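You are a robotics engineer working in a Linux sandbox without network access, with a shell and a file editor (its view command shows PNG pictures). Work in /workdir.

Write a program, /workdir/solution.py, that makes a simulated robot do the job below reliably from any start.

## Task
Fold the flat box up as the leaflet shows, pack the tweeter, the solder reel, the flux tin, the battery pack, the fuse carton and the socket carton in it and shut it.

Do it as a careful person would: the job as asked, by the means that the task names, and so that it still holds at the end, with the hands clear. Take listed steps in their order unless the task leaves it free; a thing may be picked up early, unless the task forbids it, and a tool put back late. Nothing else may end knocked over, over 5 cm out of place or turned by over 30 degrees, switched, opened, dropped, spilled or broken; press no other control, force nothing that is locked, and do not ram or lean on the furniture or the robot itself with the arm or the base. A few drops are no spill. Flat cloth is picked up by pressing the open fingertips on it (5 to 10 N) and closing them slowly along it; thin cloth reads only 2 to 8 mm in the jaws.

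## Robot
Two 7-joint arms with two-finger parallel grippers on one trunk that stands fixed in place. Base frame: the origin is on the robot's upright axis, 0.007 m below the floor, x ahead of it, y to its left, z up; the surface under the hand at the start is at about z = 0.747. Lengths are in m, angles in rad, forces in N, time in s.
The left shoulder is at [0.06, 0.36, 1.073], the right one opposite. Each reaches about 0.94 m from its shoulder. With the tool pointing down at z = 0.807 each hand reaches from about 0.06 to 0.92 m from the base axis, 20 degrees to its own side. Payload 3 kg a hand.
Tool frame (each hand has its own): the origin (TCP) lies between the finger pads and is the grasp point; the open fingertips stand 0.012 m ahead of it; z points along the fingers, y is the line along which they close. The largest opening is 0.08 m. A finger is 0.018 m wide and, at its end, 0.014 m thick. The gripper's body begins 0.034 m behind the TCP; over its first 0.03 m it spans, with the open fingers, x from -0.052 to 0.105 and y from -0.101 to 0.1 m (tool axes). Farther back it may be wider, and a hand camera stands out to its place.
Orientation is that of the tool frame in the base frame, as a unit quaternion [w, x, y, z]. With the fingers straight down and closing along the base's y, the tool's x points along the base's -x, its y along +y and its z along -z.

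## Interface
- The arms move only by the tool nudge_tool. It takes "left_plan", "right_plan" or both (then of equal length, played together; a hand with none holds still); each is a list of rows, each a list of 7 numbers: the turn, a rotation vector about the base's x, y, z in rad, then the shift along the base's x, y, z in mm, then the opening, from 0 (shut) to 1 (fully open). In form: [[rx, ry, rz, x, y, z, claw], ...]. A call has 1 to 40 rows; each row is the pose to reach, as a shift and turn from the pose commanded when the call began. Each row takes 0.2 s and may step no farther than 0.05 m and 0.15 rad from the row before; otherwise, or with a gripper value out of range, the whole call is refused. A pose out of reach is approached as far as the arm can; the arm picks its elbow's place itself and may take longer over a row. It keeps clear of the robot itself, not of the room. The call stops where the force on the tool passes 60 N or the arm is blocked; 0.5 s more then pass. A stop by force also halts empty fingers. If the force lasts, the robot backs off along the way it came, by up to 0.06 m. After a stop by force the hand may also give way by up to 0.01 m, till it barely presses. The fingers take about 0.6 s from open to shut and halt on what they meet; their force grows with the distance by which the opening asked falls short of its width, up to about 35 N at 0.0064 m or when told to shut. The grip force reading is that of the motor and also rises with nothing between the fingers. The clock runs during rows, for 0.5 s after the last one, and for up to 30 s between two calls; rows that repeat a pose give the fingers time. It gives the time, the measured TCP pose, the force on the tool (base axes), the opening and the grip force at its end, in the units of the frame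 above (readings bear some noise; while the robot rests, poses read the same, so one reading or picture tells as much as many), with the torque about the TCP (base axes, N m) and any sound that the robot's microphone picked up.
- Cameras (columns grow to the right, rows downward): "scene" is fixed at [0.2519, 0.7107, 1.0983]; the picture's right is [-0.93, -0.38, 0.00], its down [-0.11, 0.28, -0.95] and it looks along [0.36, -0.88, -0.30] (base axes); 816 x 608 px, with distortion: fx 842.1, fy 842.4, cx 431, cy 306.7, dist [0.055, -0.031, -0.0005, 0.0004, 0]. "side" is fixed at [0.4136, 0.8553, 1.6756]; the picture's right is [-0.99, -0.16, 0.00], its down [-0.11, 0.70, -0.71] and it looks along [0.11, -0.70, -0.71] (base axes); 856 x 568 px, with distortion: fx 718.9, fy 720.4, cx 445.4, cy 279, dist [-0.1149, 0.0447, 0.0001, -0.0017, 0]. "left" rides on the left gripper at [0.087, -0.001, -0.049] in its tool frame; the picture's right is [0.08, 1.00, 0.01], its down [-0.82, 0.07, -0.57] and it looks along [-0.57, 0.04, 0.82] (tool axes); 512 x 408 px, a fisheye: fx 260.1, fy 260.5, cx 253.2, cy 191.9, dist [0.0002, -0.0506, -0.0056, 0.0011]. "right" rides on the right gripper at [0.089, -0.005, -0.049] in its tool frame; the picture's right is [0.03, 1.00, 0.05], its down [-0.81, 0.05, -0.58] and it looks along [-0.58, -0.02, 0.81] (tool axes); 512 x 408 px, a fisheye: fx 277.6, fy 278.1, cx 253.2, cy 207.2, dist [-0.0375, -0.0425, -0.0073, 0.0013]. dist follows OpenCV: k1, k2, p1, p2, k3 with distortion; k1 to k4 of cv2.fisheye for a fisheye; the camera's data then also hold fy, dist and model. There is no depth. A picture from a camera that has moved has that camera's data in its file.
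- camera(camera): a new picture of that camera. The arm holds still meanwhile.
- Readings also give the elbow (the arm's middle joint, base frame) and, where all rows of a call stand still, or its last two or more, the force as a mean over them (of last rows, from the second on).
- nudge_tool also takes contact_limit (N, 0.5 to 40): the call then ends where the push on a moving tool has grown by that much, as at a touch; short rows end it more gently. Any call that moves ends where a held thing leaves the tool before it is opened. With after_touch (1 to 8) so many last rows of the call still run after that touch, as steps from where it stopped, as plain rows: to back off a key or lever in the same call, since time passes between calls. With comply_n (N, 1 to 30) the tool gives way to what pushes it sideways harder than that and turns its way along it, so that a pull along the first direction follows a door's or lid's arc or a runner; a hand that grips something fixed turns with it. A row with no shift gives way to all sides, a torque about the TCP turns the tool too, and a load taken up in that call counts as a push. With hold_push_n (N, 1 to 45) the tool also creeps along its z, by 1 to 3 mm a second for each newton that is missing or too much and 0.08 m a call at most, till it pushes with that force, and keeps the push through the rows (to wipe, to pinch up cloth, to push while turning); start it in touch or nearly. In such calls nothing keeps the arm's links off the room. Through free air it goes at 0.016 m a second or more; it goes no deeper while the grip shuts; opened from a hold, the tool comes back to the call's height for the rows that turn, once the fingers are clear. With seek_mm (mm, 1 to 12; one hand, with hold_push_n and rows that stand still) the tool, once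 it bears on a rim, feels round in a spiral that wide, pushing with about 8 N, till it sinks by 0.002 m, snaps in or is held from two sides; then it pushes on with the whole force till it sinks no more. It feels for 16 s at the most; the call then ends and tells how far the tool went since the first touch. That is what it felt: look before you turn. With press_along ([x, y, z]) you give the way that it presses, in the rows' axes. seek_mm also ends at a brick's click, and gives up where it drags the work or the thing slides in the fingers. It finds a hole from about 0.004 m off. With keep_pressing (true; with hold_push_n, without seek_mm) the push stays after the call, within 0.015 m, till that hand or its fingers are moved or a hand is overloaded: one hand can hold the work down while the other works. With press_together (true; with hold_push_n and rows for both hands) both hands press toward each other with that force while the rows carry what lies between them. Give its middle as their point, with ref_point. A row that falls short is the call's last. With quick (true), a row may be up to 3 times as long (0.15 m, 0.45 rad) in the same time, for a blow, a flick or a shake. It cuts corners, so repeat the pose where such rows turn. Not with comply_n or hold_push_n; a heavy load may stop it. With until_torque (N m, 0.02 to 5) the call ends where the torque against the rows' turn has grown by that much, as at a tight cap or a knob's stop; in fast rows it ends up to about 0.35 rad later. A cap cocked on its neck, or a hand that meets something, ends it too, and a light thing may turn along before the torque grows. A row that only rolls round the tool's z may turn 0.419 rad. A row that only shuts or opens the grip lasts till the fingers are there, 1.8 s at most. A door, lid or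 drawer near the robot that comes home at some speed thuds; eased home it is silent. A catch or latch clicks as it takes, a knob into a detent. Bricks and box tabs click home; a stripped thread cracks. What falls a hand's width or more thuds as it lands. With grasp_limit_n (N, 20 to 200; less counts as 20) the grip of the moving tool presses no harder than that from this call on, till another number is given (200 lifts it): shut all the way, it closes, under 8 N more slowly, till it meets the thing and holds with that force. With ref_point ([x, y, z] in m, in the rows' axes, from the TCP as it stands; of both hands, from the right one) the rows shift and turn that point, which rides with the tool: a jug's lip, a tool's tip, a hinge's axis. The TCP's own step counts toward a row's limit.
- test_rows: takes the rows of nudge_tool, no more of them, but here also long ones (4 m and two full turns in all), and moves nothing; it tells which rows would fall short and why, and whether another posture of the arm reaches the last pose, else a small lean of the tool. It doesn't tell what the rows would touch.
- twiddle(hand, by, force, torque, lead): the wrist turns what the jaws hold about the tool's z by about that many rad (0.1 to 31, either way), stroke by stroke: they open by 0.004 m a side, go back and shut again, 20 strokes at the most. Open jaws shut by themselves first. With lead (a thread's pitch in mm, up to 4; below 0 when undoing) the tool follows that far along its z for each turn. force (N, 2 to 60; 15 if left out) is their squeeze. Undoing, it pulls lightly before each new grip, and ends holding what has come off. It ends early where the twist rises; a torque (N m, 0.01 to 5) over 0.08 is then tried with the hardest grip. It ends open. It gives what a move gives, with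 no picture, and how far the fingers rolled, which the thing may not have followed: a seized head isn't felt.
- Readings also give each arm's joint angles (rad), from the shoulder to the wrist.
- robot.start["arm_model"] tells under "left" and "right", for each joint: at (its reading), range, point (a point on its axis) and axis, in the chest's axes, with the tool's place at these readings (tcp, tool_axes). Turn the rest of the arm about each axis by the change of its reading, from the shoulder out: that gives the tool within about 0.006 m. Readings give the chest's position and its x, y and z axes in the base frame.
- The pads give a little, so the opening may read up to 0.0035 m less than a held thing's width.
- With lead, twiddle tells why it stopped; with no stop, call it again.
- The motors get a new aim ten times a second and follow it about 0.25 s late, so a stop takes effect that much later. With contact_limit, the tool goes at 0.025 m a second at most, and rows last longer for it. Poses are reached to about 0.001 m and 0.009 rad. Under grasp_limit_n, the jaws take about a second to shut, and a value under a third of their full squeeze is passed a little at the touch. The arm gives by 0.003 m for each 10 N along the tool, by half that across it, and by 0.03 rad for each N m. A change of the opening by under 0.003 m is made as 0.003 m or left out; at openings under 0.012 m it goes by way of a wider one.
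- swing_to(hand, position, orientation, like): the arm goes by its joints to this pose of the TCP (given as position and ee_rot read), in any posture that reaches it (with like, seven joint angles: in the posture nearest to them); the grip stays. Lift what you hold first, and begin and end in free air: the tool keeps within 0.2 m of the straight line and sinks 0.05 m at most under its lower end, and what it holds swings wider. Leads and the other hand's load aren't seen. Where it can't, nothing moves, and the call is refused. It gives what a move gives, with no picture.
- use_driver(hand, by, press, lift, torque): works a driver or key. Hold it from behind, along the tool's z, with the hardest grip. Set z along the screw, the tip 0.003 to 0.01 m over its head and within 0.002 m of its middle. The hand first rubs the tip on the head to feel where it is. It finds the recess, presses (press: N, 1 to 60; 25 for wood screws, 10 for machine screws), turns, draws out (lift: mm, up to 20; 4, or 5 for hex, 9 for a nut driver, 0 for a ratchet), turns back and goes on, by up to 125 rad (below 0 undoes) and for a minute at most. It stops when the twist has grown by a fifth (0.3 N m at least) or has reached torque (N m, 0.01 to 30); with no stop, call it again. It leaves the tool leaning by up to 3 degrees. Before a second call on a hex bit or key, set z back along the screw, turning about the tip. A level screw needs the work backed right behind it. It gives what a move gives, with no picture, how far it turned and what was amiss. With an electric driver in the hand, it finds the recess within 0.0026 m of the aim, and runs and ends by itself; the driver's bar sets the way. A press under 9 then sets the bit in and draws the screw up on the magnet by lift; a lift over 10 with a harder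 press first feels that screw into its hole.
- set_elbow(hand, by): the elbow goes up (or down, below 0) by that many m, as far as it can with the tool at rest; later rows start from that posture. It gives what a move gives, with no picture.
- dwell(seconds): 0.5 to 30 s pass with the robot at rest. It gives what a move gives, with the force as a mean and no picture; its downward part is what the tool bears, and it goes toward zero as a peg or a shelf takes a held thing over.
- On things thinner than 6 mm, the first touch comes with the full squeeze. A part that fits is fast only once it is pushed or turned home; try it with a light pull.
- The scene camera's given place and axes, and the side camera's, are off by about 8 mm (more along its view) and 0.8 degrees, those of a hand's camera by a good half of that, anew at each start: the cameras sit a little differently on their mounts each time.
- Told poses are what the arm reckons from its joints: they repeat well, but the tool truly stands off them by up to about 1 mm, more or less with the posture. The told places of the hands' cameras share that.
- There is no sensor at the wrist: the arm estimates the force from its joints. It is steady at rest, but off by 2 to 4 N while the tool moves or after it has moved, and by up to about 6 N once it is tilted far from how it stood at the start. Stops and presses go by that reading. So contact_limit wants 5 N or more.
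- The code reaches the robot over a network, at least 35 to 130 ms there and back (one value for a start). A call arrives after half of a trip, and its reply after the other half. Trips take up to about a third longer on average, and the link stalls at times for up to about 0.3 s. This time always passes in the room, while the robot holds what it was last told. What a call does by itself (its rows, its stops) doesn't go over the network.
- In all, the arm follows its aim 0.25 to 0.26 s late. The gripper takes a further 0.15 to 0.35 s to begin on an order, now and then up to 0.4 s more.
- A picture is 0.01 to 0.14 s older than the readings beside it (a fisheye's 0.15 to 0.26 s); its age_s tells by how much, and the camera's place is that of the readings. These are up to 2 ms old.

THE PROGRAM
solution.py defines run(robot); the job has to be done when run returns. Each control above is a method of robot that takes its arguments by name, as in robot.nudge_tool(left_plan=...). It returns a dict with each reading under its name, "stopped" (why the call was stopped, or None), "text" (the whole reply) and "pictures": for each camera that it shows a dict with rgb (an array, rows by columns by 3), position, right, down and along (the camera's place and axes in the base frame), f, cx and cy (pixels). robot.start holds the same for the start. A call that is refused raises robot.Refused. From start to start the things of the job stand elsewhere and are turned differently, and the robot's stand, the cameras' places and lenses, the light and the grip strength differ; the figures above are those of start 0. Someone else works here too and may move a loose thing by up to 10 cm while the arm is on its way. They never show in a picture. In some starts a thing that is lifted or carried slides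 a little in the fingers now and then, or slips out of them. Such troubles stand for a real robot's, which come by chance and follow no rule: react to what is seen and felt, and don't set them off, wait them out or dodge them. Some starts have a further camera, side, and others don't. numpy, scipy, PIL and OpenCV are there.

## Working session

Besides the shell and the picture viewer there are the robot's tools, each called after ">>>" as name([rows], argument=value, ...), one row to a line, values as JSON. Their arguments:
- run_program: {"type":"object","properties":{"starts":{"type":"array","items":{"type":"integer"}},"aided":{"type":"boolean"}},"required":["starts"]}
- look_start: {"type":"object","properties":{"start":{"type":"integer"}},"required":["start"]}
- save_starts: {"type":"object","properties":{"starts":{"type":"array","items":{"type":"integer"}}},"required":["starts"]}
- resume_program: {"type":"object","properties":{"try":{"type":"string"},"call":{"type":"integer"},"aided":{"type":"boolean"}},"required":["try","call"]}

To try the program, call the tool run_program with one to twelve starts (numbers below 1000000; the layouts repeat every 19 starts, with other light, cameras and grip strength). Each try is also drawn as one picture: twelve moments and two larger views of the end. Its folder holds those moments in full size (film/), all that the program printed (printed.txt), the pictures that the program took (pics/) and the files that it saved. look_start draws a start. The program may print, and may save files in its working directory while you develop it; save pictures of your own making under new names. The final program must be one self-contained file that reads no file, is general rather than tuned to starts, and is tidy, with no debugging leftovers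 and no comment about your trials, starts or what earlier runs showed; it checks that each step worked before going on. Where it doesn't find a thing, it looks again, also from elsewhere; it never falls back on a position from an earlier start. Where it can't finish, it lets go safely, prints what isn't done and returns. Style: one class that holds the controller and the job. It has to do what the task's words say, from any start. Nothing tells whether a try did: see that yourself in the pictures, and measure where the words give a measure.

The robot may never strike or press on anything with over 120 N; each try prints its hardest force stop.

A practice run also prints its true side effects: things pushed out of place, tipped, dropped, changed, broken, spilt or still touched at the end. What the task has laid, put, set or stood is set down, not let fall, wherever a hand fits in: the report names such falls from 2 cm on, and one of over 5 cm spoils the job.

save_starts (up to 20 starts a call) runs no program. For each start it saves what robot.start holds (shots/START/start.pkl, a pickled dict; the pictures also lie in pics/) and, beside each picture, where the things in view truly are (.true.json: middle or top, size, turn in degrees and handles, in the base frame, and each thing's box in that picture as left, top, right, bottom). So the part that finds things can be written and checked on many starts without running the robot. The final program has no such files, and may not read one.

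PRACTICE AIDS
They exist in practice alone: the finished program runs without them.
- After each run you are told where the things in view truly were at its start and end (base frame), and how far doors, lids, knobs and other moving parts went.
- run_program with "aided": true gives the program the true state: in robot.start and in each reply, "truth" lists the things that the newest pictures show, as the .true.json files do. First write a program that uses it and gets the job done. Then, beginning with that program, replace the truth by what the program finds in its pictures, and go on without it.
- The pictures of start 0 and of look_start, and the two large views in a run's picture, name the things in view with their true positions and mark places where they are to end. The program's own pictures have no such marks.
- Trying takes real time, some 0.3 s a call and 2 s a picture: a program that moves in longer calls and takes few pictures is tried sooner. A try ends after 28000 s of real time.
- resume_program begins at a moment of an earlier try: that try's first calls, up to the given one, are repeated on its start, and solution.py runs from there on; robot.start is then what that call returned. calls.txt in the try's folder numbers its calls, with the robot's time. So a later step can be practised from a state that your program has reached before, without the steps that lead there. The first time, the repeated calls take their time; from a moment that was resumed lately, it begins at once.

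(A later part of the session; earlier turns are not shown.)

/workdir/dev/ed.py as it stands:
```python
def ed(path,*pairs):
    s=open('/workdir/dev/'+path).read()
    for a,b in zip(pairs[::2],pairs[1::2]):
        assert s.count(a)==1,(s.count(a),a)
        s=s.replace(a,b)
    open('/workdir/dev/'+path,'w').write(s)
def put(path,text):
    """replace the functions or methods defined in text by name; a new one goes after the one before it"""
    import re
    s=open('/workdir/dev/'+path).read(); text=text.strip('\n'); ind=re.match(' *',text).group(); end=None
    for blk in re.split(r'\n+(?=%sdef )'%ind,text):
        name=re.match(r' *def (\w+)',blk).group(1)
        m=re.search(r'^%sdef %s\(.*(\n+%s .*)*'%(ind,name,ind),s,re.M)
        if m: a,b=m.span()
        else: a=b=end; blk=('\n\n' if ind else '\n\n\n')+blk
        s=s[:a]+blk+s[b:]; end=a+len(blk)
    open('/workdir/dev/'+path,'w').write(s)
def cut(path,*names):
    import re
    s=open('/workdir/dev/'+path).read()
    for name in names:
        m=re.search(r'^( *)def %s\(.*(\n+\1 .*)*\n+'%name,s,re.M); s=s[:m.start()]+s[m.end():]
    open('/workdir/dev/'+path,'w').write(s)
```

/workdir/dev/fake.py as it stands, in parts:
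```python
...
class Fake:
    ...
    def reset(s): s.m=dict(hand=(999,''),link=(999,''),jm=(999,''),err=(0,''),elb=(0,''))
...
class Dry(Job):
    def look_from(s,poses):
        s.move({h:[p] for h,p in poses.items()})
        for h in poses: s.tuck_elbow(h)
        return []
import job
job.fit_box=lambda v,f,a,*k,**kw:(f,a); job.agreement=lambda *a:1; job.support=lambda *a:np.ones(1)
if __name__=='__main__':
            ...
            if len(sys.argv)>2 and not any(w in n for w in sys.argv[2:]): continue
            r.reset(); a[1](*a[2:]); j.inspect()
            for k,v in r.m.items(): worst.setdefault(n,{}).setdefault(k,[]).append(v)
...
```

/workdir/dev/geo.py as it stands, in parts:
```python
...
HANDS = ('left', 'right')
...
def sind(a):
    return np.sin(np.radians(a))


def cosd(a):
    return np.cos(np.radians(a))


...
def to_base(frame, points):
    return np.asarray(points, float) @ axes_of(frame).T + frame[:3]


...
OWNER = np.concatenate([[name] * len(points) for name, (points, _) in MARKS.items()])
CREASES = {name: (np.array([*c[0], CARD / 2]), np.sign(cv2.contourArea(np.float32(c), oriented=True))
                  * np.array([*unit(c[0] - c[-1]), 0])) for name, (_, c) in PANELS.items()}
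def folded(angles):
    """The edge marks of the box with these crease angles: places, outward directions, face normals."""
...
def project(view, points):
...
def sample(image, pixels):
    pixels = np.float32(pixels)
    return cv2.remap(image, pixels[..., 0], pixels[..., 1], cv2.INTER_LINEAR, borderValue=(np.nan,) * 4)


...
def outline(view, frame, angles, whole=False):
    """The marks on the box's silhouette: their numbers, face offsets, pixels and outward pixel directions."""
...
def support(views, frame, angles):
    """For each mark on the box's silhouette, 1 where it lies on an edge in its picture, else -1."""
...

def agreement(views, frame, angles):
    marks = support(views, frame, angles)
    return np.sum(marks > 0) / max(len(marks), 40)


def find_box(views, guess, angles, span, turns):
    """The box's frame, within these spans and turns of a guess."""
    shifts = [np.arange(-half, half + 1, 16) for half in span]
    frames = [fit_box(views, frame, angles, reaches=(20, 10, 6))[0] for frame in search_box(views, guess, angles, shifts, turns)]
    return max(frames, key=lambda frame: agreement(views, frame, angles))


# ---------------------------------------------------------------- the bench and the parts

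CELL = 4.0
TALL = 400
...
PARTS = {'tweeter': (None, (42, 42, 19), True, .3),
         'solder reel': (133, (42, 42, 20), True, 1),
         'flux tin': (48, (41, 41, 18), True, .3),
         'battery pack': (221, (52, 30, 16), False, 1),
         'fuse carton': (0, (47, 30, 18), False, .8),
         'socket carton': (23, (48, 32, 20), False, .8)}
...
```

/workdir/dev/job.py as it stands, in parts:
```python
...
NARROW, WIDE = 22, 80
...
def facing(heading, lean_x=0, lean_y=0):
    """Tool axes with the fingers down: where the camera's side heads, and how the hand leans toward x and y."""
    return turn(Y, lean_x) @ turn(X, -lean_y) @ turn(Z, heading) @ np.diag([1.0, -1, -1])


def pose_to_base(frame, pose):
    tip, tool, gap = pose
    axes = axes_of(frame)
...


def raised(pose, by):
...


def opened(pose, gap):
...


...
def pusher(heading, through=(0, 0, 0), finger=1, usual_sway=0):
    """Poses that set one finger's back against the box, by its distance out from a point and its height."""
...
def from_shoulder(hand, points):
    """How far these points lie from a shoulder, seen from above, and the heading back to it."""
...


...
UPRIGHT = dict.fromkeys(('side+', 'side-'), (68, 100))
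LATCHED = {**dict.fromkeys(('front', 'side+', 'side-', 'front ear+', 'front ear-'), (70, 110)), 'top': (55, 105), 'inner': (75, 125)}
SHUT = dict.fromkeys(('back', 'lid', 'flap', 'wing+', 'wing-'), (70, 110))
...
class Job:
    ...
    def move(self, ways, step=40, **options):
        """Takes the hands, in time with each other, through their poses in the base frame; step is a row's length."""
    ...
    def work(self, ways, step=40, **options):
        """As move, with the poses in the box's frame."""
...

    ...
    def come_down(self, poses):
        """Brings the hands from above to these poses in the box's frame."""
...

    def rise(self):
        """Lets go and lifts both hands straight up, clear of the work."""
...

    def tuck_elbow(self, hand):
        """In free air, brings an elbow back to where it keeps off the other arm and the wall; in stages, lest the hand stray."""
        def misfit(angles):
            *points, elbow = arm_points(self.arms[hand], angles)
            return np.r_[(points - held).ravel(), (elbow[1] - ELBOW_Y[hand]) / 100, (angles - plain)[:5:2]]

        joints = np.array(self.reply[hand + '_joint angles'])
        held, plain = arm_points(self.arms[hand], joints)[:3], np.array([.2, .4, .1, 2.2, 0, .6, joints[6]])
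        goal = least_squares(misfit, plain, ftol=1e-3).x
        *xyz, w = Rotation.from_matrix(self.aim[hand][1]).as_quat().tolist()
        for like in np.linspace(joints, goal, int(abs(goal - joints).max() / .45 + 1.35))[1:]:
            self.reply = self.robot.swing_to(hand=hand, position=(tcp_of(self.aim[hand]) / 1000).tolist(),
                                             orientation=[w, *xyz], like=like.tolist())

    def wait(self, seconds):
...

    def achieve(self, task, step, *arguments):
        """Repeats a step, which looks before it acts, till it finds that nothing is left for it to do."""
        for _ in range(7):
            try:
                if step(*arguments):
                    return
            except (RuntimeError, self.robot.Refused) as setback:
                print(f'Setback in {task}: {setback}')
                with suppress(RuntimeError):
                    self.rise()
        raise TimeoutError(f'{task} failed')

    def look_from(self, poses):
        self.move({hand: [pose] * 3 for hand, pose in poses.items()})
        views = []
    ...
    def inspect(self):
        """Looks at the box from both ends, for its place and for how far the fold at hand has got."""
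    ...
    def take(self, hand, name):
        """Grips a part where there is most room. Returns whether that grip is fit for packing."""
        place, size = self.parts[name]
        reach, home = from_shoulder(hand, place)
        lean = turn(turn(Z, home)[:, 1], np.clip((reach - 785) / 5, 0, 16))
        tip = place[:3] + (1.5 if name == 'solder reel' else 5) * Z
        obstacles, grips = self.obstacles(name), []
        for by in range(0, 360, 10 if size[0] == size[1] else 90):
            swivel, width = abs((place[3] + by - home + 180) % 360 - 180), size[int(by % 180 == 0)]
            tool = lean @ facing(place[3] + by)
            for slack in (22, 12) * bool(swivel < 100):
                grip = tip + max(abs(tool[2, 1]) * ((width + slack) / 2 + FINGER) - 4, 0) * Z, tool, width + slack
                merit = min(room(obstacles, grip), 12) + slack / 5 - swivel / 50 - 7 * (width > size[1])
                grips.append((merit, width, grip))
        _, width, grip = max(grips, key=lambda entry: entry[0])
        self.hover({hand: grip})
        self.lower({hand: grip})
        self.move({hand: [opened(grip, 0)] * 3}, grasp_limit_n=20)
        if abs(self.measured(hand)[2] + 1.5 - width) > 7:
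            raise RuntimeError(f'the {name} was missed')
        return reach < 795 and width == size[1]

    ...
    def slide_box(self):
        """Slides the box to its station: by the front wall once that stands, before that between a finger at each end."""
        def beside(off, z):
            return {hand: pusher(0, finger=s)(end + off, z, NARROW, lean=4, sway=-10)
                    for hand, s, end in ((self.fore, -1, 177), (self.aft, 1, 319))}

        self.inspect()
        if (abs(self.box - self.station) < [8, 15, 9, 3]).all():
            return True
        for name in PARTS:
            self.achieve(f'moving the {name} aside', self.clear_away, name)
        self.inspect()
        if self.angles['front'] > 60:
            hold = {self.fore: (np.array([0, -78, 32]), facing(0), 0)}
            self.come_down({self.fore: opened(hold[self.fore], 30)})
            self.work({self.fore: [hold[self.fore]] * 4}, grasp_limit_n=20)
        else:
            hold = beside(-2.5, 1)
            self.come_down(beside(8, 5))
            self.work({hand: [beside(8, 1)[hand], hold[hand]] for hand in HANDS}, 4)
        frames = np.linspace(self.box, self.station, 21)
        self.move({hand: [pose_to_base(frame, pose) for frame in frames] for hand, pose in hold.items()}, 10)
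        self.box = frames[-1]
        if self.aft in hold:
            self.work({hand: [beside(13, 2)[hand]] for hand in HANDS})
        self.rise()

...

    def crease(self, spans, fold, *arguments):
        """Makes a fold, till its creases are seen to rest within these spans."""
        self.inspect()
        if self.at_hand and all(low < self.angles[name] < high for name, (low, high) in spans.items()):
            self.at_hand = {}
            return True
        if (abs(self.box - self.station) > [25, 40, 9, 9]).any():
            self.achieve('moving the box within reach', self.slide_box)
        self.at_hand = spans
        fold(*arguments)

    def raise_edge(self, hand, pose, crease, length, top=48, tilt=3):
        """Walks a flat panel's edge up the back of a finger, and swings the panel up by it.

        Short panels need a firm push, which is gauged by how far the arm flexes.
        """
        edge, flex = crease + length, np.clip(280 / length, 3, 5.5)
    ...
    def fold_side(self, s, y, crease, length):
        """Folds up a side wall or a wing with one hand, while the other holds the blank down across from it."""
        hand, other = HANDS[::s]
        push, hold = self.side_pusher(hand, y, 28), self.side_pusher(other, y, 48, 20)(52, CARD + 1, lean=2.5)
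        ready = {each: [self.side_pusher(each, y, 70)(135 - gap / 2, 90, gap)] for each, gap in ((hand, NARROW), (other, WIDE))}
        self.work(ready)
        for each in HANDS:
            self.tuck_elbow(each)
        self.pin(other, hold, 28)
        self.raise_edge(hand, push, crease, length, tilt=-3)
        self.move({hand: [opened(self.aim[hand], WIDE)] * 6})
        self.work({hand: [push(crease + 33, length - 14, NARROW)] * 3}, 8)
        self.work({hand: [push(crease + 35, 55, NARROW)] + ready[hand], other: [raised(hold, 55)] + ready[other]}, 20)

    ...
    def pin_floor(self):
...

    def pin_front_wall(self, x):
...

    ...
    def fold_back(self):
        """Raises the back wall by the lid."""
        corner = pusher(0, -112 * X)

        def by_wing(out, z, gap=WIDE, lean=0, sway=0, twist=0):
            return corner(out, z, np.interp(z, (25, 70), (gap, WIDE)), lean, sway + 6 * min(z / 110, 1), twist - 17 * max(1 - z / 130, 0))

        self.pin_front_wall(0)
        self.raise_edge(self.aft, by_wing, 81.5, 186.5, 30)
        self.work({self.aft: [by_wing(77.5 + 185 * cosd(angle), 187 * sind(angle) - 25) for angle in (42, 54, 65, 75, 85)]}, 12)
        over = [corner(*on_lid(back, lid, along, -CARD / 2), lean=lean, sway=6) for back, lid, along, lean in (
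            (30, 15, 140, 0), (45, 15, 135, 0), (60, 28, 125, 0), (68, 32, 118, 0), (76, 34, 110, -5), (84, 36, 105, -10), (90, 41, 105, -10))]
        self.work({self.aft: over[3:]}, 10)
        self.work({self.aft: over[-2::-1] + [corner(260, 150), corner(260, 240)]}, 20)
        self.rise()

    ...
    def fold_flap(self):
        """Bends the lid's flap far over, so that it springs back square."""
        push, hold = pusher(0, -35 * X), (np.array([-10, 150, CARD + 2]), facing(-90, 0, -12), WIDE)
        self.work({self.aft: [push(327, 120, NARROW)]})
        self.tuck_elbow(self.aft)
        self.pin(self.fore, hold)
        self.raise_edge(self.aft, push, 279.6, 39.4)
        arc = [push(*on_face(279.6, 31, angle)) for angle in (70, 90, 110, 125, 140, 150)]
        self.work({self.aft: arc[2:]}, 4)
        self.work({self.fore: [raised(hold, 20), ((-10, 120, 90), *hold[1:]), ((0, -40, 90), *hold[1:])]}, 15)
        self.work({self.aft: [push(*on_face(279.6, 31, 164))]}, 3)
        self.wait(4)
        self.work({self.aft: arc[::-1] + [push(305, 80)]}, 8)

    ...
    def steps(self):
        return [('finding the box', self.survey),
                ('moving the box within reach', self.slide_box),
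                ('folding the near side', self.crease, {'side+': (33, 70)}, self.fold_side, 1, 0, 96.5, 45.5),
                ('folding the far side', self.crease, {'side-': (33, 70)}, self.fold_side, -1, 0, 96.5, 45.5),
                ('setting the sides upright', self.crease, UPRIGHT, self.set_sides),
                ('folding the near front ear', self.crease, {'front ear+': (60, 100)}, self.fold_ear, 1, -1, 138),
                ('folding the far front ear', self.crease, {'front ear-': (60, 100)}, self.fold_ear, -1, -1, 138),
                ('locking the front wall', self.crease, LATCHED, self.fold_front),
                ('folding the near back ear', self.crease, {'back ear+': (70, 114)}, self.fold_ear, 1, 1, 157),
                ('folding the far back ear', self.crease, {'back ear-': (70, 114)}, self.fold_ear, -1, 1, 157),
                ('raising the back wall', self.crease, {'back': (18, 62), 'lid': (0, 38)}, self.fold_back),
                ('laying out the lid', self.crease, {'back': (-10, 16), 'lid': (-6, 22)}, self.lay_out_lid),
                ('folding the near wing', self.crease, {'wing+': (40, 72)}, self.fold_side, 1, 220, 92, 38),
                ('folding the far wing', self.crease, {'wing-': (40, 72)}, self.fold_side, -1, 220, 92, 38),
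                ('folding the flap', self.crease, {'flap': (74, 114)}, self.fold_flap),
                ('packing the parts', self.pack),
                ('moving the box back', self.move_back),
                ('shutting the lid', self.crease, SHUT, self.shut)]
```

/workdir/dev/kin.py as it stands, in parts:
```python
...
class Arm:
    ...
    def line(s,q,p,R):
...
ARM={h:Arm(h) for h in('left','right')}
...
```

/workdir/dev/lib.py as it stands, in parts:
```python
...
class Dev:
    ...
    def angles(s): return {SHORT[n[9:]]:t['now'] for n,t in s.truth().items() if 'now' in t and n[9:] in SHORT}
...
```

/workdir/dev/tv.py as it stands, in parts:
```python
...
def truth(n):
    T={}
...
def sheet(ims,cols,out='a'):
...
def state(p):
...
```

```bash
cd /workdir/dev; ./L 062_start18 326 412; cat ../runs/062_start13/rep.txt | cut -c1-100|grep -v '!'; cat tr.py pair.py jl.py
```

```text
327 hover:202 l[-1 -78 95] f[-0 0 -1] b[1 2 2] y-0
332 pin:510 l[-0 -78 48] f[8 -1 18] b[1 2 2] y-0
333 hover:202 l[-0 -78 48] f[8 -1 19] r[-119 299 96] f[-0 -0 -1] g22 b[1 2 2] y-0
336 raise_edge:534 l[-0 -78 48] f[9 -4 20] r[-120 290 2] f[1 9 -1] g21 b[-0 2 2] y-0
337 raise_edge:536 l[-0 -78 48] f[8 -3 19] r[-116 292 2] f[-2 11 -2] g21 b[-0 1 2] y-0 w-=-3
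338 raise_edge:536 l[-1 -79 48] f[7 -3 19] r[-115 291 3] f[-2 8 -2] g21 b[1 -0 2] y-0 in=99
339 raise_edge:541 r[-120 289 13] f[2 2 -2] g35 b[3 -6 2] y-0 w-=1
340 rise:214 l[-1 -79 108] f[-0 1 -0] r[-120 290 109] f[-1 1 -2] g45 b[4 -11 2] y-0
346 hover:202 l[0 -78 95] f[1 -1 0] b[2 2 2] y-0
351 pin:510 l[-1 -78 48] f[5 0 17] b[2 2 2] y-0
352 hover:202 l[-1 -78 48] f[6 -0 18] r[-119 300 95] f[0 -1 -1] g22 b[2 2 2] y-0
355 raise_edge:534 l[-1 -78 48] f[6 -1 18] r[-120 290 2] f[-0 10 -1] g20 b[1 1 2] y-0
356 raise_edge:536 l[-1 -78 48] f[5 -4 18] r[-116 292 3] f[-2 10 -1] g21 b[1 0 2] y-0 w-=-2
357 raise_edge:536 l[-0 -78 48] f[5 -3 18] r[-115 291 2] f[-0 7 -2] g21 b[2 0 2] y-0
358 raise_edge:541 l[-1 -78 51] f[1 1 9] r[-120 292 31] f[0 2 -1] g47 b[3 -9 3] y-0 t1 w-=2 in=97 to=82
359 rise:214 l[-0 -78 107] f[-0 0 -1] r[-119 292 110] f[0 0 -3] g57 b[7 -17 2] y-0
365 close_up:335 l[13 -121 130] f[1 1 1] r[95 410 249] f[0 -2 -2] b[1 2 2] y-1
369 hover:202 l[14 -241 95] f[-1 2 0] g60 b[1 2 2] y-1
372 take:385 l[14 -241 5] f[0 -0 -0] g38 b[1 2 2] y-1
373 carry:400 l[14 -242 34] f[0 2 0] g38 b[1 2 2] y-1
374 carry:401 l[13 -280 35] f[1 2 -0] g38 b[1 2 2] y-1
377 carry:410 l[14 -280 30] f[-0 1 1] g50 b[1 2 2] y-1
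378 carry:411 l[14 -280 95] f[1 1 -1] g50 b[1 2 2] y-1
379 close_up:335 l[14 -280 130] f[0 2 -0] r[95 410 250] f[1 -0 -2] b[1 2 2] y-1
386 hover:202 l[0 -78 95] f[-0 1 -0] g30 b[1 2 2] y-0
391 slide_box:486 l[0 -78 32] f[2 0 0] g9 b[1 1 2] y-0
392 slide_box:492 l[10 -36 32] f[-0 -0 -1] g9 b[7 43 2] y3
393 rise:214 l[-0 -79 110] f[1 0 0] g19 r[-43 199 240] f[-0 -0 -2] b[0 1 2] y0
399 hover:202 l[1 -77 95] f[-0 1 -1] b[1 2 2] y-0
404 pin:510 l[-0 -78 48] f[6 -1 18] b[1 2 2] y-0
405 hover:202 l[-0 -77 48] f[5 -0 18] r[-118 299 95] f[-0 0 -1] g22 b[1 2 2] y-0
408 raise_edge:534 l[-0 -78 48] f[4 -1 18] r[-120 291 2] f[-0 9 -2] g20 b[0 1 2] y-0
409 raise_edge:536 l[-0 -79 48] f[5 -3 19] r[-115 292 2] f[-1 10 -1] g20 b[0 0 2] y-0 w-=-3
410 raise_edge:536 l[-0 -79 48] f[4 -5 20] r[-115 291 2] f[0 9 -2] g21 b[0 -1 2] y-0
411 raise_edge:541 r[-119 290 11] f[0 0 -2] g35 b[3 -7 2] y-0 w-=1
412 rise:214 l[-1 -79 108] f[1 1 -1] r[-119 289 110] f[0 -1 -3] g45 b[4 -11 2] y-0 in=96 to=84
24 31s #0 1.00 b[1. 2. 1.] y0 
80 124s #1 1.00 b[0. 1. 1.] y0 
107 176s #2 1.00 b[1. 3. 1.] y0 s+=40/39
131 222s #3 1.00 b[0. 2. 1.] y-0 s-=49/47
146 250s #4 0.96 b[0. 2. 1.] y0 s+=82/80 s-=84/81
184 321s #5 0.96 b[-1. 2. 1.] y-0 s+=77/80 fe+=81/75
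202 354s #6 0.97 b[1. 2. 1.] y-0 fe-=79/81
238 419s #7 0.92 b[0. 3. 1.] y-0 fe-=90/90 in=103/99 to=76/73 s+=88/87 fr=90/86 fe+=90/88 s-=88/87
257 452s #8 0.92 b[1. 2. 1.] y-0 in=98/99 be+=92/75 to=81/73
274 483s #9 0.92 b[1. 3. 1.] y-0 be-=91/90
434 774s #10 0.00 b[ 2. -10. 1.] y0 in=91/99 to=88/73
import sys; sys.path.insert(0,'/workdir/dev')
from fake import *
from kin import clear
box=eval(sys.argv[1]); r=Fake(); j=Dry(r); j.box=np.array([box[0],box[1],740,box[2]],float); j.fore,j.aft=HANDS if cosd(box[2])<0 else HANDS[::-1]
j.look_around(); j.inspect()
def spy(k):
    o=getattr(r,k)
    def f(**a):
        r.reset(); x=o(**a); g=sys._getframe(1)
        while g.f_code.co_name in('move','work'): g=g.f_back
        if g.f_code.co_name!='lower': print(f'{g.f_code.co_name}:{g.f_lineno}',*[np.degrees(r.q[h]).round().astype(int).tolist() for h in H],*[v[0] for v in r.m.values()])
        return x
    setattr(r,k,f)
spy('nudge_tool'); spy('swing_to')
for n,f,*a in j.steps():
    if any(w in n for w in sys.argv[2:]): a[1](*a[2:]); j.inspect()
import sys; sys.path.insert(0,'/workdir/dev')
from fake import *
from kin import clear
def ik(j,h,pose,sw=0):
    tip,R,g=pose_to_base(j.box,pose); s=1 if h=='right' else -1
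    x,y,_=tip-212*R[:,2]-SHOULDERS[h]; b=s*np.arctan2(y,x); roll=s*np.arctan2(R[1,0]*x-R[0,0]*y,-R[0,0]*x-R[1,0]*y)
    q=np.array([b,.5,0,2.,0,.6,roll])
    for _ in range(3):
        q[::2]=b-sw,sw*1.1,0,roll
        q,e=ARM[h].line(q,(tip-12*R[:,2])/1000,R)
    return q,e
def test(j,poses,sw=(0,0),v=False):
    (ql,el),(qr,er)=[ik(j,h,poses[h],w) for h,w in zip(HANDS,sw)]
    c,(a,b)=clear(ql,qr,True)
    if v: print(a,b,ARM['left'].spheres(ql)[a]*1000,ARM['right'].spheres(qr)[b]*1000,ARM['right'].fk(qr)[2][3]*1000)
    return round(c*1000) if max(el,er)<1e-3 else -999
def mk(box):
    j=Dry(Fake()); j.box=np.array([box[0],box[1],740,box[2]],float); j.fore,j.aft=HANDS if cosd(box[2])<0 else HANDS[::-1]; return j
if __name__=='__main__':
  for box in[(490,70,180),(540,10,180),(565,-25,180),(565,30,180),(565,70,180)]:
    j=mk(box); P=j.side_pushers(214)
    for sway in(0,12):
        print(box,sway,test(j,{'left':P['left'](124,2,NARROW,sway=sway),'right':P['right'](48,3,lean=2.5,sway=-10)},v=True))
  j=mk((510,-110,0))
  for b in((68,32),(76,60),(85,82)): print(test(j,{'right':at_near_wing(85,*b),'left':astride_far_wing(85,*b)},v=True),[test(j,{'right':at_near_wing(85,*b),'left':astride_far_wing(85,*b)},sw) for sw in((.5,0),(0,.5),(0,-.5),(.5,.5))])
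import sys; from kin import *
np.set_printoptions(precision=0,suppress=True)
a,b=map(int,sys.argv[2:4]) if len(sys.argv)>2 else (0,0)
for l in open(f'/workdir/runs/{sys.argv[1]}/joints.txt'):
    n,f,q,e=eval(l); q=np.array(q); c,(i,k)=clear(*q,True)
    if a<=n<=b or (not b and (c<.02 or e[1][1]<-.385)): print(n,f,*np.degrees(q).round().astype(int).tolist(),round(c*1000),i,k,round(e[0][1]*1000),round(e[1][1]*1000))
```

```bash
cd /workdir/dev; grep -n "def back2" -A16 steps.py | cut -c1-200; grep -n "fold_back" ../runs/060_start18/log.txt | head -3 | cut -c1-60; grep -h "raise_edge\|fold_back" ../runs/060_start*/log.txt | grep -B3 "fold_back" | cut -d' ' -f1,3- | sed 's/\[ /[/g' | cut -c1-150 | head -40; grep -n "def fold_back" -A16 job_ctx6.py
```

```text
97:def back2(d):
98-    def W(y,z,ly=0,lx=0,yaw=0,g=80):
99-        R=rot('z',yaw)@ori(0,lx,ly); return (np.array([-30,y,z])-R@np.array([0,13.5+g/2,0.]),R,g)
100-    go=lambda way,**kw:d.go(B=[W(*w) for w in way],**kw)
101-    def V(y,z,ly=0,lx=-6,yaw=0):
102-        R=rot('z',yaw)@ori(0,lx,ly); return (np.array([-112,y,z])-R@np.array([0,53.5,0.]),R,80)
103-    def C(b,l,r,ly=0): u=b+l; return V(81.5+45*cosd(b)+r*cosd(u)+1.5*sind(u),1.5+45*sind(b)+r*sind(u)-1.5*cosd(u),ly)
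104-    g2=lambda way,**kw:d.go(B=[V(y,z,0,lx,17+yaw) for y,z,lx,yaw in way],**kw); Y=263
105-    g2([(280,80,0,0),(280,10,0,0)]); g2([(280,-1,0,0),(Y,-1,0,0),(Y,2,0,0)],step=4); d.show('pre','B')
106-    for k in range(2): g2([(Y+1,2,0,10),(Y+1,2,12,10),(Y,2,12,0),(Y+1,2,12,-10),(Y+1,2,-12,-10),(Y,2,-12,0),(Y+1,2,-12,10),(Y+1,2,0,10),(Y,2,0,0)]); d.show('cycle','B'); Y-=1
107-    for t in(30,60,85):
108-        d.go(B=[V(81.5+185*cosd(u)-4,187*sind(u)-10,0,-6*min(1,u/40),17*max(0,1-u/60)) for u in(t-20,t-10,t)],step=12); d.show(f'{t}','B')
109-    d.go(B=[C(68,32,122),C(76,34,115,5),C(84,36,115,10)],step=12); d.show('120','B')
110-    d.go(B=[C(90,41,115,10)],step=8); d.show('131','B'); print({t['name']:t['now'] for t in d.pic('scene')['truth'] if 'now' in t})
111-    d.go(B=[C(76,34,118,5),C(60,28,128),C(45,15,140),V(200,260)],step=20); d.show('rest','')
112-    R=lambda u,r:(81.5+r*cosd(u)-107,3+r*sind(u))
113-    go([(10,255),R(80,212)]+[R(u,r) for u,r in((65,208),(50,200),(35,192),(20,190),(8,190),(2,190))],step=20); go([(164.5,1)],step=4); d.show('flat','B')
157:187 358s fold_back:624 l[ -1 -79 48] f[ 6 -4 17] g80 r[-
158:188 360s fold_back:627 l[ -1 -79 48] f[ 6 -4 17] g80 r[-
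159:189 369s fold_back:630 l[ -1 -79 48] f[ 5 -5 17] g80 r[-
184 raise_edge:523 l[-0 -79 48] f[6 -3 17] g80 r[-115 292 2] f[-4 10 -2] g21 b[1 0 2] y0 w-=-3
185 raise_edge:523 l[-0 -79 48] f[6 -5 18] g80 r[-115 292 3] f[-3 6 -1] g21 b[1 0 2] y-1
186 raise_edge:528 l[-1 -79 48] f[6 -4 17] g80 r[-112 224 129] f[1 1 -1] g80 b[1 0 2] y-1 w-=2
187 fold_back:624 l[-1 -79 48] f[6 -4 17] g80 r[-112 147 177] f[1 1 -1] g80 b[1 0 2] y-1
188 fold_back:627 l[-1 -79 48] f[6 -4 17] g80 r[-112 59 125] f[0 1 -1] g80 b[1 0 2] y-1
189 fold_back:630 l[-1 -79 48] f[5 -5 17] g80 r[-45 175 127] f[1 -2 -1] g80 b[1 0 2] y-1 li=17
190 fold_back:630 l[-1 -79 48] f[6 -5 18] g80 r[-45 218 10] f[1 0 -1] g80 b[1 0 2] y-1 li=3
191 fold_back:631 l[-1 -79 48] f[5 -4 17] g80 r[-45 218 3] f[1 -1 5] g80 b[1 0 2] y-1 li=0
192 fold_back:632 l[-1 -79 48] f[5 -4 17] g80 b[1 0 2] y-1
193 fold_back:633 l[-1 -79 48] f[5 -4 17] g80 r[-45 185 114] f[1 0 -2] g80 b[1 0 2] y-1 li=6
591:    def fold_back(self):
592-        """Raises the back wall by the lid, and lays the lid out again for its wings and flap."""
593-        corner, middle = pusher(0, -112 * X), pusher(0, -45 * X)
594-
595-        def by_wing(out, z, gap=WIDE, lean=0, sway=0, twist=0):
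596-            return corner(out, z, gap, lean, sway + 6 * min(z / 110, 1), twist - 17 * max(1 - z / 130, 0))
597-
598-        self.pin_front_wall(0)
599-        self.raise_edge(self.aft, by_wing, 81.5, 186.5)
600-        self.work({self.aft: [by_wing(77.5 + 185 * cosd(angle), 187 * sind(angle) - 10) for angle in (65, 75, 85)]}, 12)
601-        over = [corner(*on_lid(back, lid, along, -CARD / 2), lean=lean, sway=6) for back, lid, along, lean in (
602-            (45, 15, 140, 0), (60, 28, 128, 0), (68, 32, 122, 0), (76, 34, 115, -5), (84, 36, 115, -10), (90, 41, 115, -10))]
603-        self.work({self.aft: over[2:]}, 10)
604-        down = [middle(radius * cosd(angle) - 25.5, CARD + radius * sind(angle)) for angle, radius in (
605-            (80, 212), (65, 208), (50, 200), (35, 192), (20, 190), (8, 190), (2, 190))]
606-        self.work({self.aft: over[-2::-1] + [corner(200, 260), middle(10, 255)] + down}, 20)
607-        self.work({self.aft: [middle(164.5, 1)]}, 4)
```

```bash
cd /workdir/dev; python jl.py 062_start6 76 88; python - <<'E'
from tv import *
import os
for n in sorted(int(os.path.basename(f)[:-4]) for f in glob.glob('../runs/062_start18/[0-9]*.pkl')):
    if 119<n<230:
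        D=state(f'062_start18/{n}'); print(n,{k:round(v) for k,v in D['angles'].items() if 'ear' in k or 'side' in k})
E
```

```text
76 close_up [5, -2, 3, 153, 1, 30, 7] [0, -25, 2, 154, 1, 52, 2] 409 4 4 350 -357
77 look_from [5, 1, 3, 149, 0, 30, 0] [0, -26, 2, 154, 1, 52, 2] 409 4 4 349 -357
79 look_from [17, 12, 17, 118, -5, 51, -43] [14, -25, -10, 155, -6, 50, -66] 195 4 4 294 -388
82 tuck_elbow [-3, 15, 39, 117, -12, 52, -38] [14, -25, -10, 155, -6, 50, -66] 205 4 4 317 -388
83 tuck_elbow [-22, 22, 60, 117, -24, 54, -30] [14, -25, -10, 155, -6, 50, -66] 221 4 4 353 -388
84 hover [-7, 22, 32, 131, -40, 25, 38] [23, -18, -48, 174, -65, 18, 54] 334 14 14 338 -434
85 rise [-7, 21, 33, 131, -39, 26, 37] [23, -18, -48, 174, -64, 18, 54] 334 14 14 338 -435
86 look_from [-11, 20, 38, 131, -34, 28, 25] [25, -24, -46, 173, -55, 23, 35] 316 14 14 341 -446
87 rise [-11, 20, 38, 131, -34, 28, 25] [25, -24, -46, 173, -55, 23, 35] 316 14 14 342 -446
88 look_from [-12, 20, 40, 130, -32, 30, 19] [25, -25, -45, 173, -51, 25, 27] 310 14 14 342 -448
134 {'side+': 82, 'front ear+': 58, 'back ear+': 0, 'side-': 82, 'front ear-': 0, 'back ear-': 0}
148 {'side+': 82, 'front ear+': 57, 'back ear+': 0, 'side-': 82, 'front ear-': 0, 'back ear-': 0}
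163 {'side+': 82, 'front ear+': 56, 'back ear+': 0, 'side-': 82, 'front ear-': 0, 'back ear-': 0}
178 {'side+': 82, 'front ear+': 59, 'back ear+': 0, 'side-': 82, 'front ear-': 0, 'back ear-': 0}
192 {'side+': 82, 'front ear+': 60, 'back ear+': 0, 'side-': 82, 'front ear-': 0, 'back ear-': 0}
208 {'side+': 82, 'front ear+': 72, 'back ear+': 0, 'side-': 82, 'front ear-': 0, 'back ear-': 0}
225 {'side+': 82, 'front ear+': 72, 'back ear+': 0, 'side-': 82, 'front ear-': 81, 'back ear-': 0}
```

```bash
cd /workdir/dev; python - <<'E'
from ed import *
ed('job.py',
"""            return corner(out, z, np.interp(z, (25, 70), (gap, WIDE)), lean,""","""            return corner(out, z, gap, lean,""",
"""        self.work({self.aft: [by_wing(77.5 + 185 * cosd(angle), 187 * sind(angle) - 25) for angle in (42, 54, 65, 75, 85)]}, 12)
""","""        arc = [by_wing(77.5 + 185 * cosd(angle), 187 * sind(angle) - min(angle / 3, 25)) for angle in (38, 52, 65, 75, 85)]
        self.work({self.aft: arc[:1]}, 1.5)
        self.work({self.aft: arc[1:]}, 12)
""",
"""        self.move({hand: [opened(self.aim[hand], WIDE)] * 6})
""","""        self.spread(hand)
""",
"""        self.raise_edge(self.aft, push, 279.6, 39.4)
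""","""        self.raise_edge(self.aft, push, 279.6, 39.4)
        self.spread(self.aft)
""",
"""    def tuck_elbow(self, hand):""","""    def spread(self, hand):
        self.move({hand: [opened(self.aim[hand], WIDE)] * 6})

    def tuck_elbow(self, hand):""",
"""        def beside(off, z):
            return {hand: pusher(0, finger=s)(end + off, z, NARROW, lean=4, sway=-10)
                    for hand, s, end in ((self.fore, -1, 177), (self.aft, 1, 319))}
""","""        def beside(off, z):
            return {hand: pusher(0, finger=np.sign(y))(abs(y) + off, z, NARROW, 4, sways[hand]) for hand, y in ends.items()}
""",
"""            hold = beside(-2.5, 1)
""","""            ends = {self.fore: -177, self.aft: 319}
            sways = {hand: np.interp(from_shoulder(hand, to_base(self.box, y * Y))[0], (280, 400, 700), (16, 0, -10)) for hand, y in ends.items()}
            hold = beside(-2.5, 1)
""",
"np.clip((reach - 785) / 5, 0, 16))","np.interp(reach, (255, 305, 785, 865), (-14, 0, 0, 16)))",
"return reach < 795 and width","return 298 < reach < 795 and width",
"""                with suppress(RuntimeError):
                    self.rise()
""","""                with suppress(RuntimeError):
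                    self.rise()
                for hand in HANDS:
                    with suppress(self.robot.Refused):
                        self.tuck_elbow(hand)
""",
"""LATCHED = {**dict.fromkeys(('front', 'side+', 'side-', 'front ear+', 'front ear-'), (70, 110)), 'top': (55, 105), 'inner': (75, 125)}""",
"""LATCHED = {**dict.fromkeys(('front', 'side+', 'side-'), (70, 110)), **dict.fromkeys(('top', 'inner', 'front ear+', 'front ear-'), (40, 140))}""",
"{'front ear+': (60, 100)}","{'front ear+': (45, 115)}","{'front ear-': (60, 100)}","{'front ear-': (45, 115)}",
"{'back ear+': (70, 114)}","{'back ear+': (50, 134)}","{'back ear-': (70, 114)}","{'back ear-': (50, 134)}",
)
E
python - <<'E'
import sys; sys.path.insert(0,'/workdir/dev')
from kin import *
from job import *
for r in (280,290,300,310,320):
  for z in (760,850,890):
    q,e=ARM['right'].line(np.array([0,0,0,2.6,0,.5,0]),np.array([60+r,-360,z+12])/1000,facing(180)); print(r,z,np.degrees(q[3]).round(),round(e*1000),end=' | ')
  print()
from tv import *
for n in range(19):
    T=truth(n); print(n,[int(min(from_shoulder(h,np.array(T[p]['centre'])*1000)[0] for h in HANDS)) for p in PARTS if p in T],end='; ')
E
./L 062_start13 146 184 | grep fold_ear:594; python - <<'E'
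from tv import *
import os
for n in sorted(int(os.path.basename(f)[:-4]) for f in glob.glob('../runs/062_start13/[0-9]*.pkl')):
    if 146<n<190:
        D=state(f'062_start13/{n}'); print(n,{k:round(v) for k,v in D['angles'].items() if 'ear' in k or 'side' in k})
D=state('062_start18/134'); ims=[]
for v in D['views']:
    im=np.nan_to_num(v['rgb']).copy(); im=cv2.resize(im,None,fx=1.5,fy=1.5)
    for p in outline(v,D['box'],D['angles'])[2]: cv2.circle(im,tuple(np.int32(p*1.5)),1,(255,0,0),-1)
    ims.append(im)
sheet(ims,2)
E
```

```text
280 760 174.0 0 | 280 850 173.0 4 | 280 890 173.0 0 | 
290 760 172.0 0 | 290 850 173.0 4 | 290 890 173.0 0 | 
300 760 171.0 0 | 300 850 174.0 3 | 300 890 174.0 0 | 
310 760 169.0 0 | 310 850 172.0 0 | 310 890 172.0 0 | 
320 760 167.0 0 | 320 850 171.0 0 | 320 890 170.0 0 | 
0 [603, 583, 423, 763, 449, 525]; 1 [484, 506, 398, 319, 583, 589]; 2 [367, 671, 560, 515, 682, 646]; 3 [533, 437, 642, 382, 483, 457]; 4 [456, 635, 458, 440, 364, 747]; 5 [527, 635, 449, 344, 554, 494]; 6 [476, 510, 309, 633, 416, 573]; 7 [558, 552, 355, 469, 434, 532]; 8 [584, 500, 774, 588, 851, 598]; 9 [524, 411, 383, 346, 576, 457]; 10 [577, 526, 668, 432, 445, 700]; 11 [618, 556, 514, 617, 288, 544]; 12 [631, 344, 393, 467, 689, 482]; 13 [639, 741, 391, 454, 498, 577]; 14 [520, 476, 473, 622, 528, 733]; 15 [466, 639, 737, 511, 607, 443]; 16 [570, 417, 501, 587, 523, 357]; 17 [324, 426, 721, 557, 365, 626]; 18 [432, 598, 679, 697, 599, 435]; 158 fold_ear:594 l[-1 59 5] f[3 3 20] r[66 -106 85] f[-2 -1 -1] g0 b[-1 1 1] y0 s+=79 fe+=80
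177 fold_ear:594 l[-1 59 5] f[1 2 19] r[65 -106 84] f[-2 -2 1] g0 b[-1 1 1] y-0 fe+=81
164 {'side+': 80, 'front ear+': 57, 'back ear+': 0, 'side-': 81, 'front ear-': 0, 'back ear-': 0}
184 {'side+': 80, 'front ear+': 75, 'back ear+': 0, 'side-': 81, 'front ear-': 0, 'back ear-': 0}
```

View /workdir/dev/a.png

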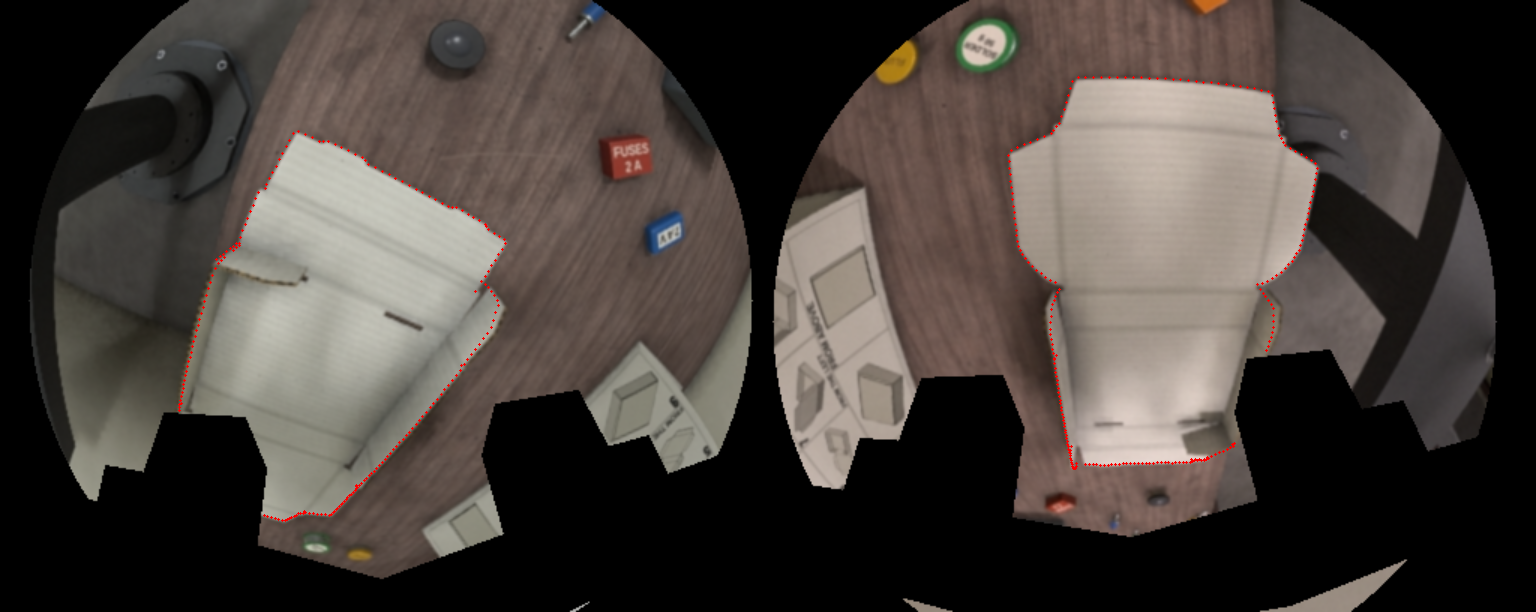

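```bash
cd /workdir/dev; python - <<'E'
from ed import *
put('geo.py','''
def agreement(views, frame, angles):
    marks = support(views, frame, angles)
    return np.sum(marks > 0) / max(len(marks), 40)

def ear_angle(views, frame, angles, name):
    """An ear stands within the box's silhouette, but its cut top edge shows as a brown line."""
    def brownness(angle):
        points, outward, normal = folded({**angles, name: angle})[:, OWNER == name]
        lines = to_base(frame, points + np.multiply.outer([0, -4.5, 4.5], normal))[:, outward[:, 2] > .7]
        blue = np.concatenate([sample(view['rgb'], project(view, lines))[..., 2] for view in views], axis=1)
        return np.nansum(np.maximum(blue[1:].min(0) - blue[0], 0) ** .5)

    return max(range(-20, 125, 2), key=brownness)
''')
from tv import *
import os,re
for d in ('060_start18','060_start6','060_start13','062_start18','062_start13'):
  o=[]
  for n in sorted(int(os.path.basename(f)[:-4]) for f in glob.glob(f'../runs/{d}/[0-9]*.pkl')):
    D=state(f'{d}/{n}'); A=D['angles']; T=D['tangles']
    if not D['views'] or A['side+']<60 or A['lid'] or A['back']: continue
    e='front' if A['front']<20 else 'back'
    o.append(' '.join(f"{T.get(k,999):.0f}/{ear_angle(D['views'],D['box'],A,k)}" for k in (e+' ear+',e+' ear-')))
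  print(d,' | '.join(o[:16]))
E
```

```text
060_start18 -7/-12 -6/-8 | -7/-12 80/82 | -7/98 -7/-14 | -7/30 92/90
060_start6 -2/-12 -2/-4 | 80/82 -2/58 | 80/80 80/80 | -2/0 -2/-8 | 92/94 -2/-8 | 92/94 91/86
060_start13 -1/-2 -8/68 | -1/-4 -8/62 | -1/-2 -8/62 | -1/-2 80/80 | -1/-2 79/80 | -1/-2 79/80 | -0/0 78/80 | -0/-10 78/80 | -0/-2 78/78 | -0/-2 78/80 | -0/0 78/80
062_start18 -7/-14 -6/-8 | 80/82 -6/-10 | 80/82 -6/-8 | 80/82 -6/-10 | 80/82 -6/-8 | 80/82 -6/-10 | 80/82 -6/-10 | 80/82 79/80 | -7/-16 -6/-10 | -7/-6 -6/-12 | 92/86 -6/-12 | 92/88 91/86
062_start13 -1/0 -2/-6 | 80/82 -2/74 | 81/82 -2/-8 | 81/84 79/80 | -1/-6 -2/-8 | 92/92 -2/-8 | 92/92 91/88
```

```bash
cd /workdir/dev; python - <<'E'
from tv import *
import os,re
def sc(views,frame,angles,name):
    def brownness(angle):
        points, outward, normal = folded({**angles, name: angle})[:, OWNER == name]
        lines = to_base(frame, points + np.multiply.outer([0, -4.5, 4.5], normal))[:, outward[:, 2] > .7]
        r=[]
        for view in views:
            rgb=sample(view['rgb'], project(view, lines))
            t=np.log(rgb[...,0]/rgb[...,2]); b=np.log(rgb[...,2])
            r.append([np.nan_to_num(np.mean(t[0]-t[1:].mean(0))),np.nan_to_num(np.mean(b[1:].min(0)-b[0]))])
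        return np.max(r,axis=0)
    a=np.arange(40,125,2); s=np.array([brownness(x) for x in a]); return ' '.join(f'{a[s[:,k].argmax()]}:{100*s[:,k].max():.0f}' for k in (0,1))
P=[];N=[]
for d in ('060_start18','060_start6','060_start13','062_start18','062_start13'):
  for n in sorted(int(os.path.basename(f)[:-4]) for f in glob.glob(f'../runs/{d}/[0-9]*.pkl')):
    D=state(f'{d}/{n}'); A=D['angles']; T=D['tangles']
    if not D['views'] or A['side+']<60 or A['lid'] or A['back']: continue
    e='front' if A['front']<20 else 'back'
    for k in (e+' ear+',e+' ear-'): (P if T[k]>40 else N).append(f"{T[k]:.0f}/"*(T[k]>40)+sc(D['views'],D['box'],A,k))
print(' | '.join(sorted(set(P))));print(' | '.join(sorted(set(N))))
E
```

```text
78/80:13 80:4 | 78/80:14 80:11 | 78/80:15 78:5 | 78/80:15 80:8 | 78/80:15 80:9 | 79/80:15 80:10 | 79/80:16 80:13 | 79/80:18 80:34 | 80/80:12 80:32 | 80/80:14 80:9 | 80/80:17 80:26 | 80/80:17 82:30 | 80/82:14 82:12 | 80/82:17 82:22 | 80/82:17 82:32 | 80/82:18 82:26 | 80/82:19 82:28 | 80/82:19 82:33 | 80/82:19 82:34 | 80/82:19 82:35 | 80/82:19 82:38 | 81/82:17 82:18 | 81/84:11 84:2 | 91/86:7 86:14 | 91/88:5 86:3 | 91/92:5 88:15 | 92/40:0 40:0 | 92/88:8 88:13 | 92/92:6 40:0 | 92/92:7 92:3 | 92/94:4 40:0 | 92/94:4 94:4
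100:0 100:0 | 104:0 40:0 | 112:1 104:2 | 40:0 40:0 | 42:0 68:0 | 46:1 86:-0 | 46:1 94:0 | 48:1 88:-0 | 52:1 86:0 | 60:1 88:-1 | 64:1 96:-0 | 66:1 90:-0 | 66:1 94:-1 | 66:1 94:0 | 70:1 82:0 | 70:1 88:-0 | 70:1 96:-0 | 70:1 96:-1 | 70:2 94:-1 | 72:1 72:2 | 72:1 88:-0 | 72:1 96:0 | 74:1 74:1 | 74:1 74:2 | 74:1 74:3 | 74:1 74:4 | 74:1 74:5 | 76:1 74:3 | 90:0 94:1 | 90:1 92:1 | 90:1 92:3 | 92:0 94:1 | 92:1 96:3 | 94:1 94:3 | 96:0 96:2 | 98:0 96:2
```

```bash
cd /workdir/dev; python - <<'E'
from ed import *
put('geo.py','''
def ear_angle(view, frame, angles, name):
    """An ear that is folded in stands within the box's silhouette, but its cut top edge shows as a brown line."""
    def brownness(angle):
        points, outward, normal = folded({**angles, name: angle})[:, OWNER == name]
        lines = to_base(frame, points + np.multiply.outer([0, -4.5, 4.5], normal))[:, outward[:, 2] > .7]
        tint = np.log(sample(view['rgb'], project(view, lines)) + 1) @ [1, 0, -1]
        return np.nan_to_num(tint[0] - tint[1:].mean(0)).mean()

    best = max(range(40, 125, 2), key=brownness)
    return best if brownness(best) > .05 else 0
''')
put('job.py','''
    def crease(self, spans, fold, *arguments):
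        """Makes a fold, till its creases are seen to rest within these spans."""
        self.inspect()
        if self.at_hand and all(low < self.angles[name] < high for name, (low, high) in spans.items()):
            self.at_hand = {}
            return True
        self.keep_station()
        self.at_hand = spans
        fold(*arguments)

    def keep_station(self):
        self.inspect()
        if (abs(self.box - self.station) > [25, 40, 9, 9]).any():
            self.achieve('moving the box within reach', self.slide_box)
''')
put('job.py','''
    def fold_ear(self, name, top):
        """Swings an ear in with the shut fingers, far enough that it springs back square."""
        s, end, _ = np.sign(CREASES[name][0])
        hand = self.fore if end < 0 else self.aft
        hinge = np.array([s * (98.5 - 1.5 * end), end * 78.4, 24])

        def pose(angle, off=0):
            along, behind = np.array([-s * sind(angle), end * cosd(angle), 0]), np.array([s * cosd(angle), end * sind(angle), 0])
            off += 4.5 + 11 * abs(cosd(angle)) + 6 * abs(sind(angle))
            return hinge + 42 * along + off * behind, facing(90 * end, 0, 10 * end), 0

        self.keep_station()
        if end < 0:
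            self.pin_floor()
        else:
            self.pin_front_wall(-20 * s)
        self.come_down({hand: pose(0, 8)})
        self.work({hand: [pose(angle) for angle in np.linspace(0, top, 11)]}, 12)
        self.wait(4)
        self.work({hand: [pose(angle) for angle in np.linspace(top, 70, 5)] + [raised(pose(70), 60)]}, 20)
        self.rise()
        view, = self.look_from({hand: pose_to_base(self.box, ((60 * s, 100 * end, 135), facing(90 * end, 0, 10 * end), WIDE))})
        self.angles[name] = ear_angle(view, self.box, self.angles, name)
        return self.angles[name] > top / 2
''')
ed('job.py',"self.crease, {'front ear+': (45, 115)}, self.fold_ear, 1, -1, 138","self.fold_ear, 'front ear+', 138",
"self.crease, {'front ear-': (45, 115)}, self.fold_ear, -1, -1, 138","self.fold_ear, 'front ear-', 138",
"self.crease, {'back ear+': (50, 134)}, self.fold_ear, 1, 1, 157","self.fold_ear, 'back ear+', 157",
"self.crease, {'back ear-': (50, 134)}, self.fold_ear, -1, 1, 157","self.fold_ear, 'back ear-', 157",
"""        self.inspect()
        if self.at_hand and all(""","""        self.inspect()
        if self.at_hand and all(""")
ed('fake.py',"        return []","        return [None]*len(poses)","job.agreement=","job.ear_angle=lambda *a:90; job.agreement=",
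"r.reset(); a[1](*a[2:]); j.inspect()","r.reset(); j.station=j.box; (f(*a) if 'ear' in n.split() else a[1](*a[2:])); j.inspect()")
E
python fake.py "[(509,30,185),(469,30,175),(509,-80,0)]" | tail -15
```

```text
swings 54 23.811645492614662
he near side link=[25, 28, 26]@raise_edge:552
the far side link=[42, 51, 22]@raise_edge:547
ides upright
ar front ear link=[7, 16, 81]@fold_ear:605
ar front ear
e front wall
ear back ear link=[70, 87, 27]@fold_ear:605
far back ear
he back wall
 out the lid
he near wing link=[35, 32, 11]@raise_edge:547 jm=[31, 29, 7]@fold_side:564
the far wing link=[15, 23, 37]@raise_edge:547 jm=[31, 29, 7]@fold_side:564
ing the flap link=[21, 38, 39]@fold_flap:687
ting the lid link=[26, 33, 38]@look_from:42
```

```bash
cd /workdir/dev; python jl.py 062_start18 | head -20; python jl.py 062_start13 | head
```

```text
142 fold_ear [31, 25, 6, 140, 32, 11, -86] [14, 37, 19, 126, 5, 11, -66] 4 4 4 247 -272
143 fold_ear [31, 25, 6, 140, 32, 11, -86] [14, 37, 19, 126, 5, 11, -66] 4 4 4 247 -272
157 fold_ear [26, 25, 9, 141, 26, 10, -81] [13, 37, 20, 126, 3, 11, -65] 16 4 4 257 -276
158 fold_ear [26, 25, 10, 141, 26, 10, -81] [13, 37, 20, 126, 3, 11, -65] 17 4 4 258 -276
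186 fold_ear [30, 25, 6, 140, 31, 11, -85] [12, 38, 20, 126, 1, 12, -64] 12 4 4 249 -279
187 fold_ear [30, 25, 6, 140, 32, 11, -85] [12, 38, 20, 126, 0, 12, -64] 12 4 4 249 -279
201 fold_ear [27, 25, 9, 141, 27, 10, -82] [11, 38, 21, 125, -2, 12, -63] 20 4 4 256 -282
202 fold_ear [27, 25, 9, 141, 27, 10, -82] [11, 38, 21, 125, -2, 12, -63] 19 4 4 256 -282
```

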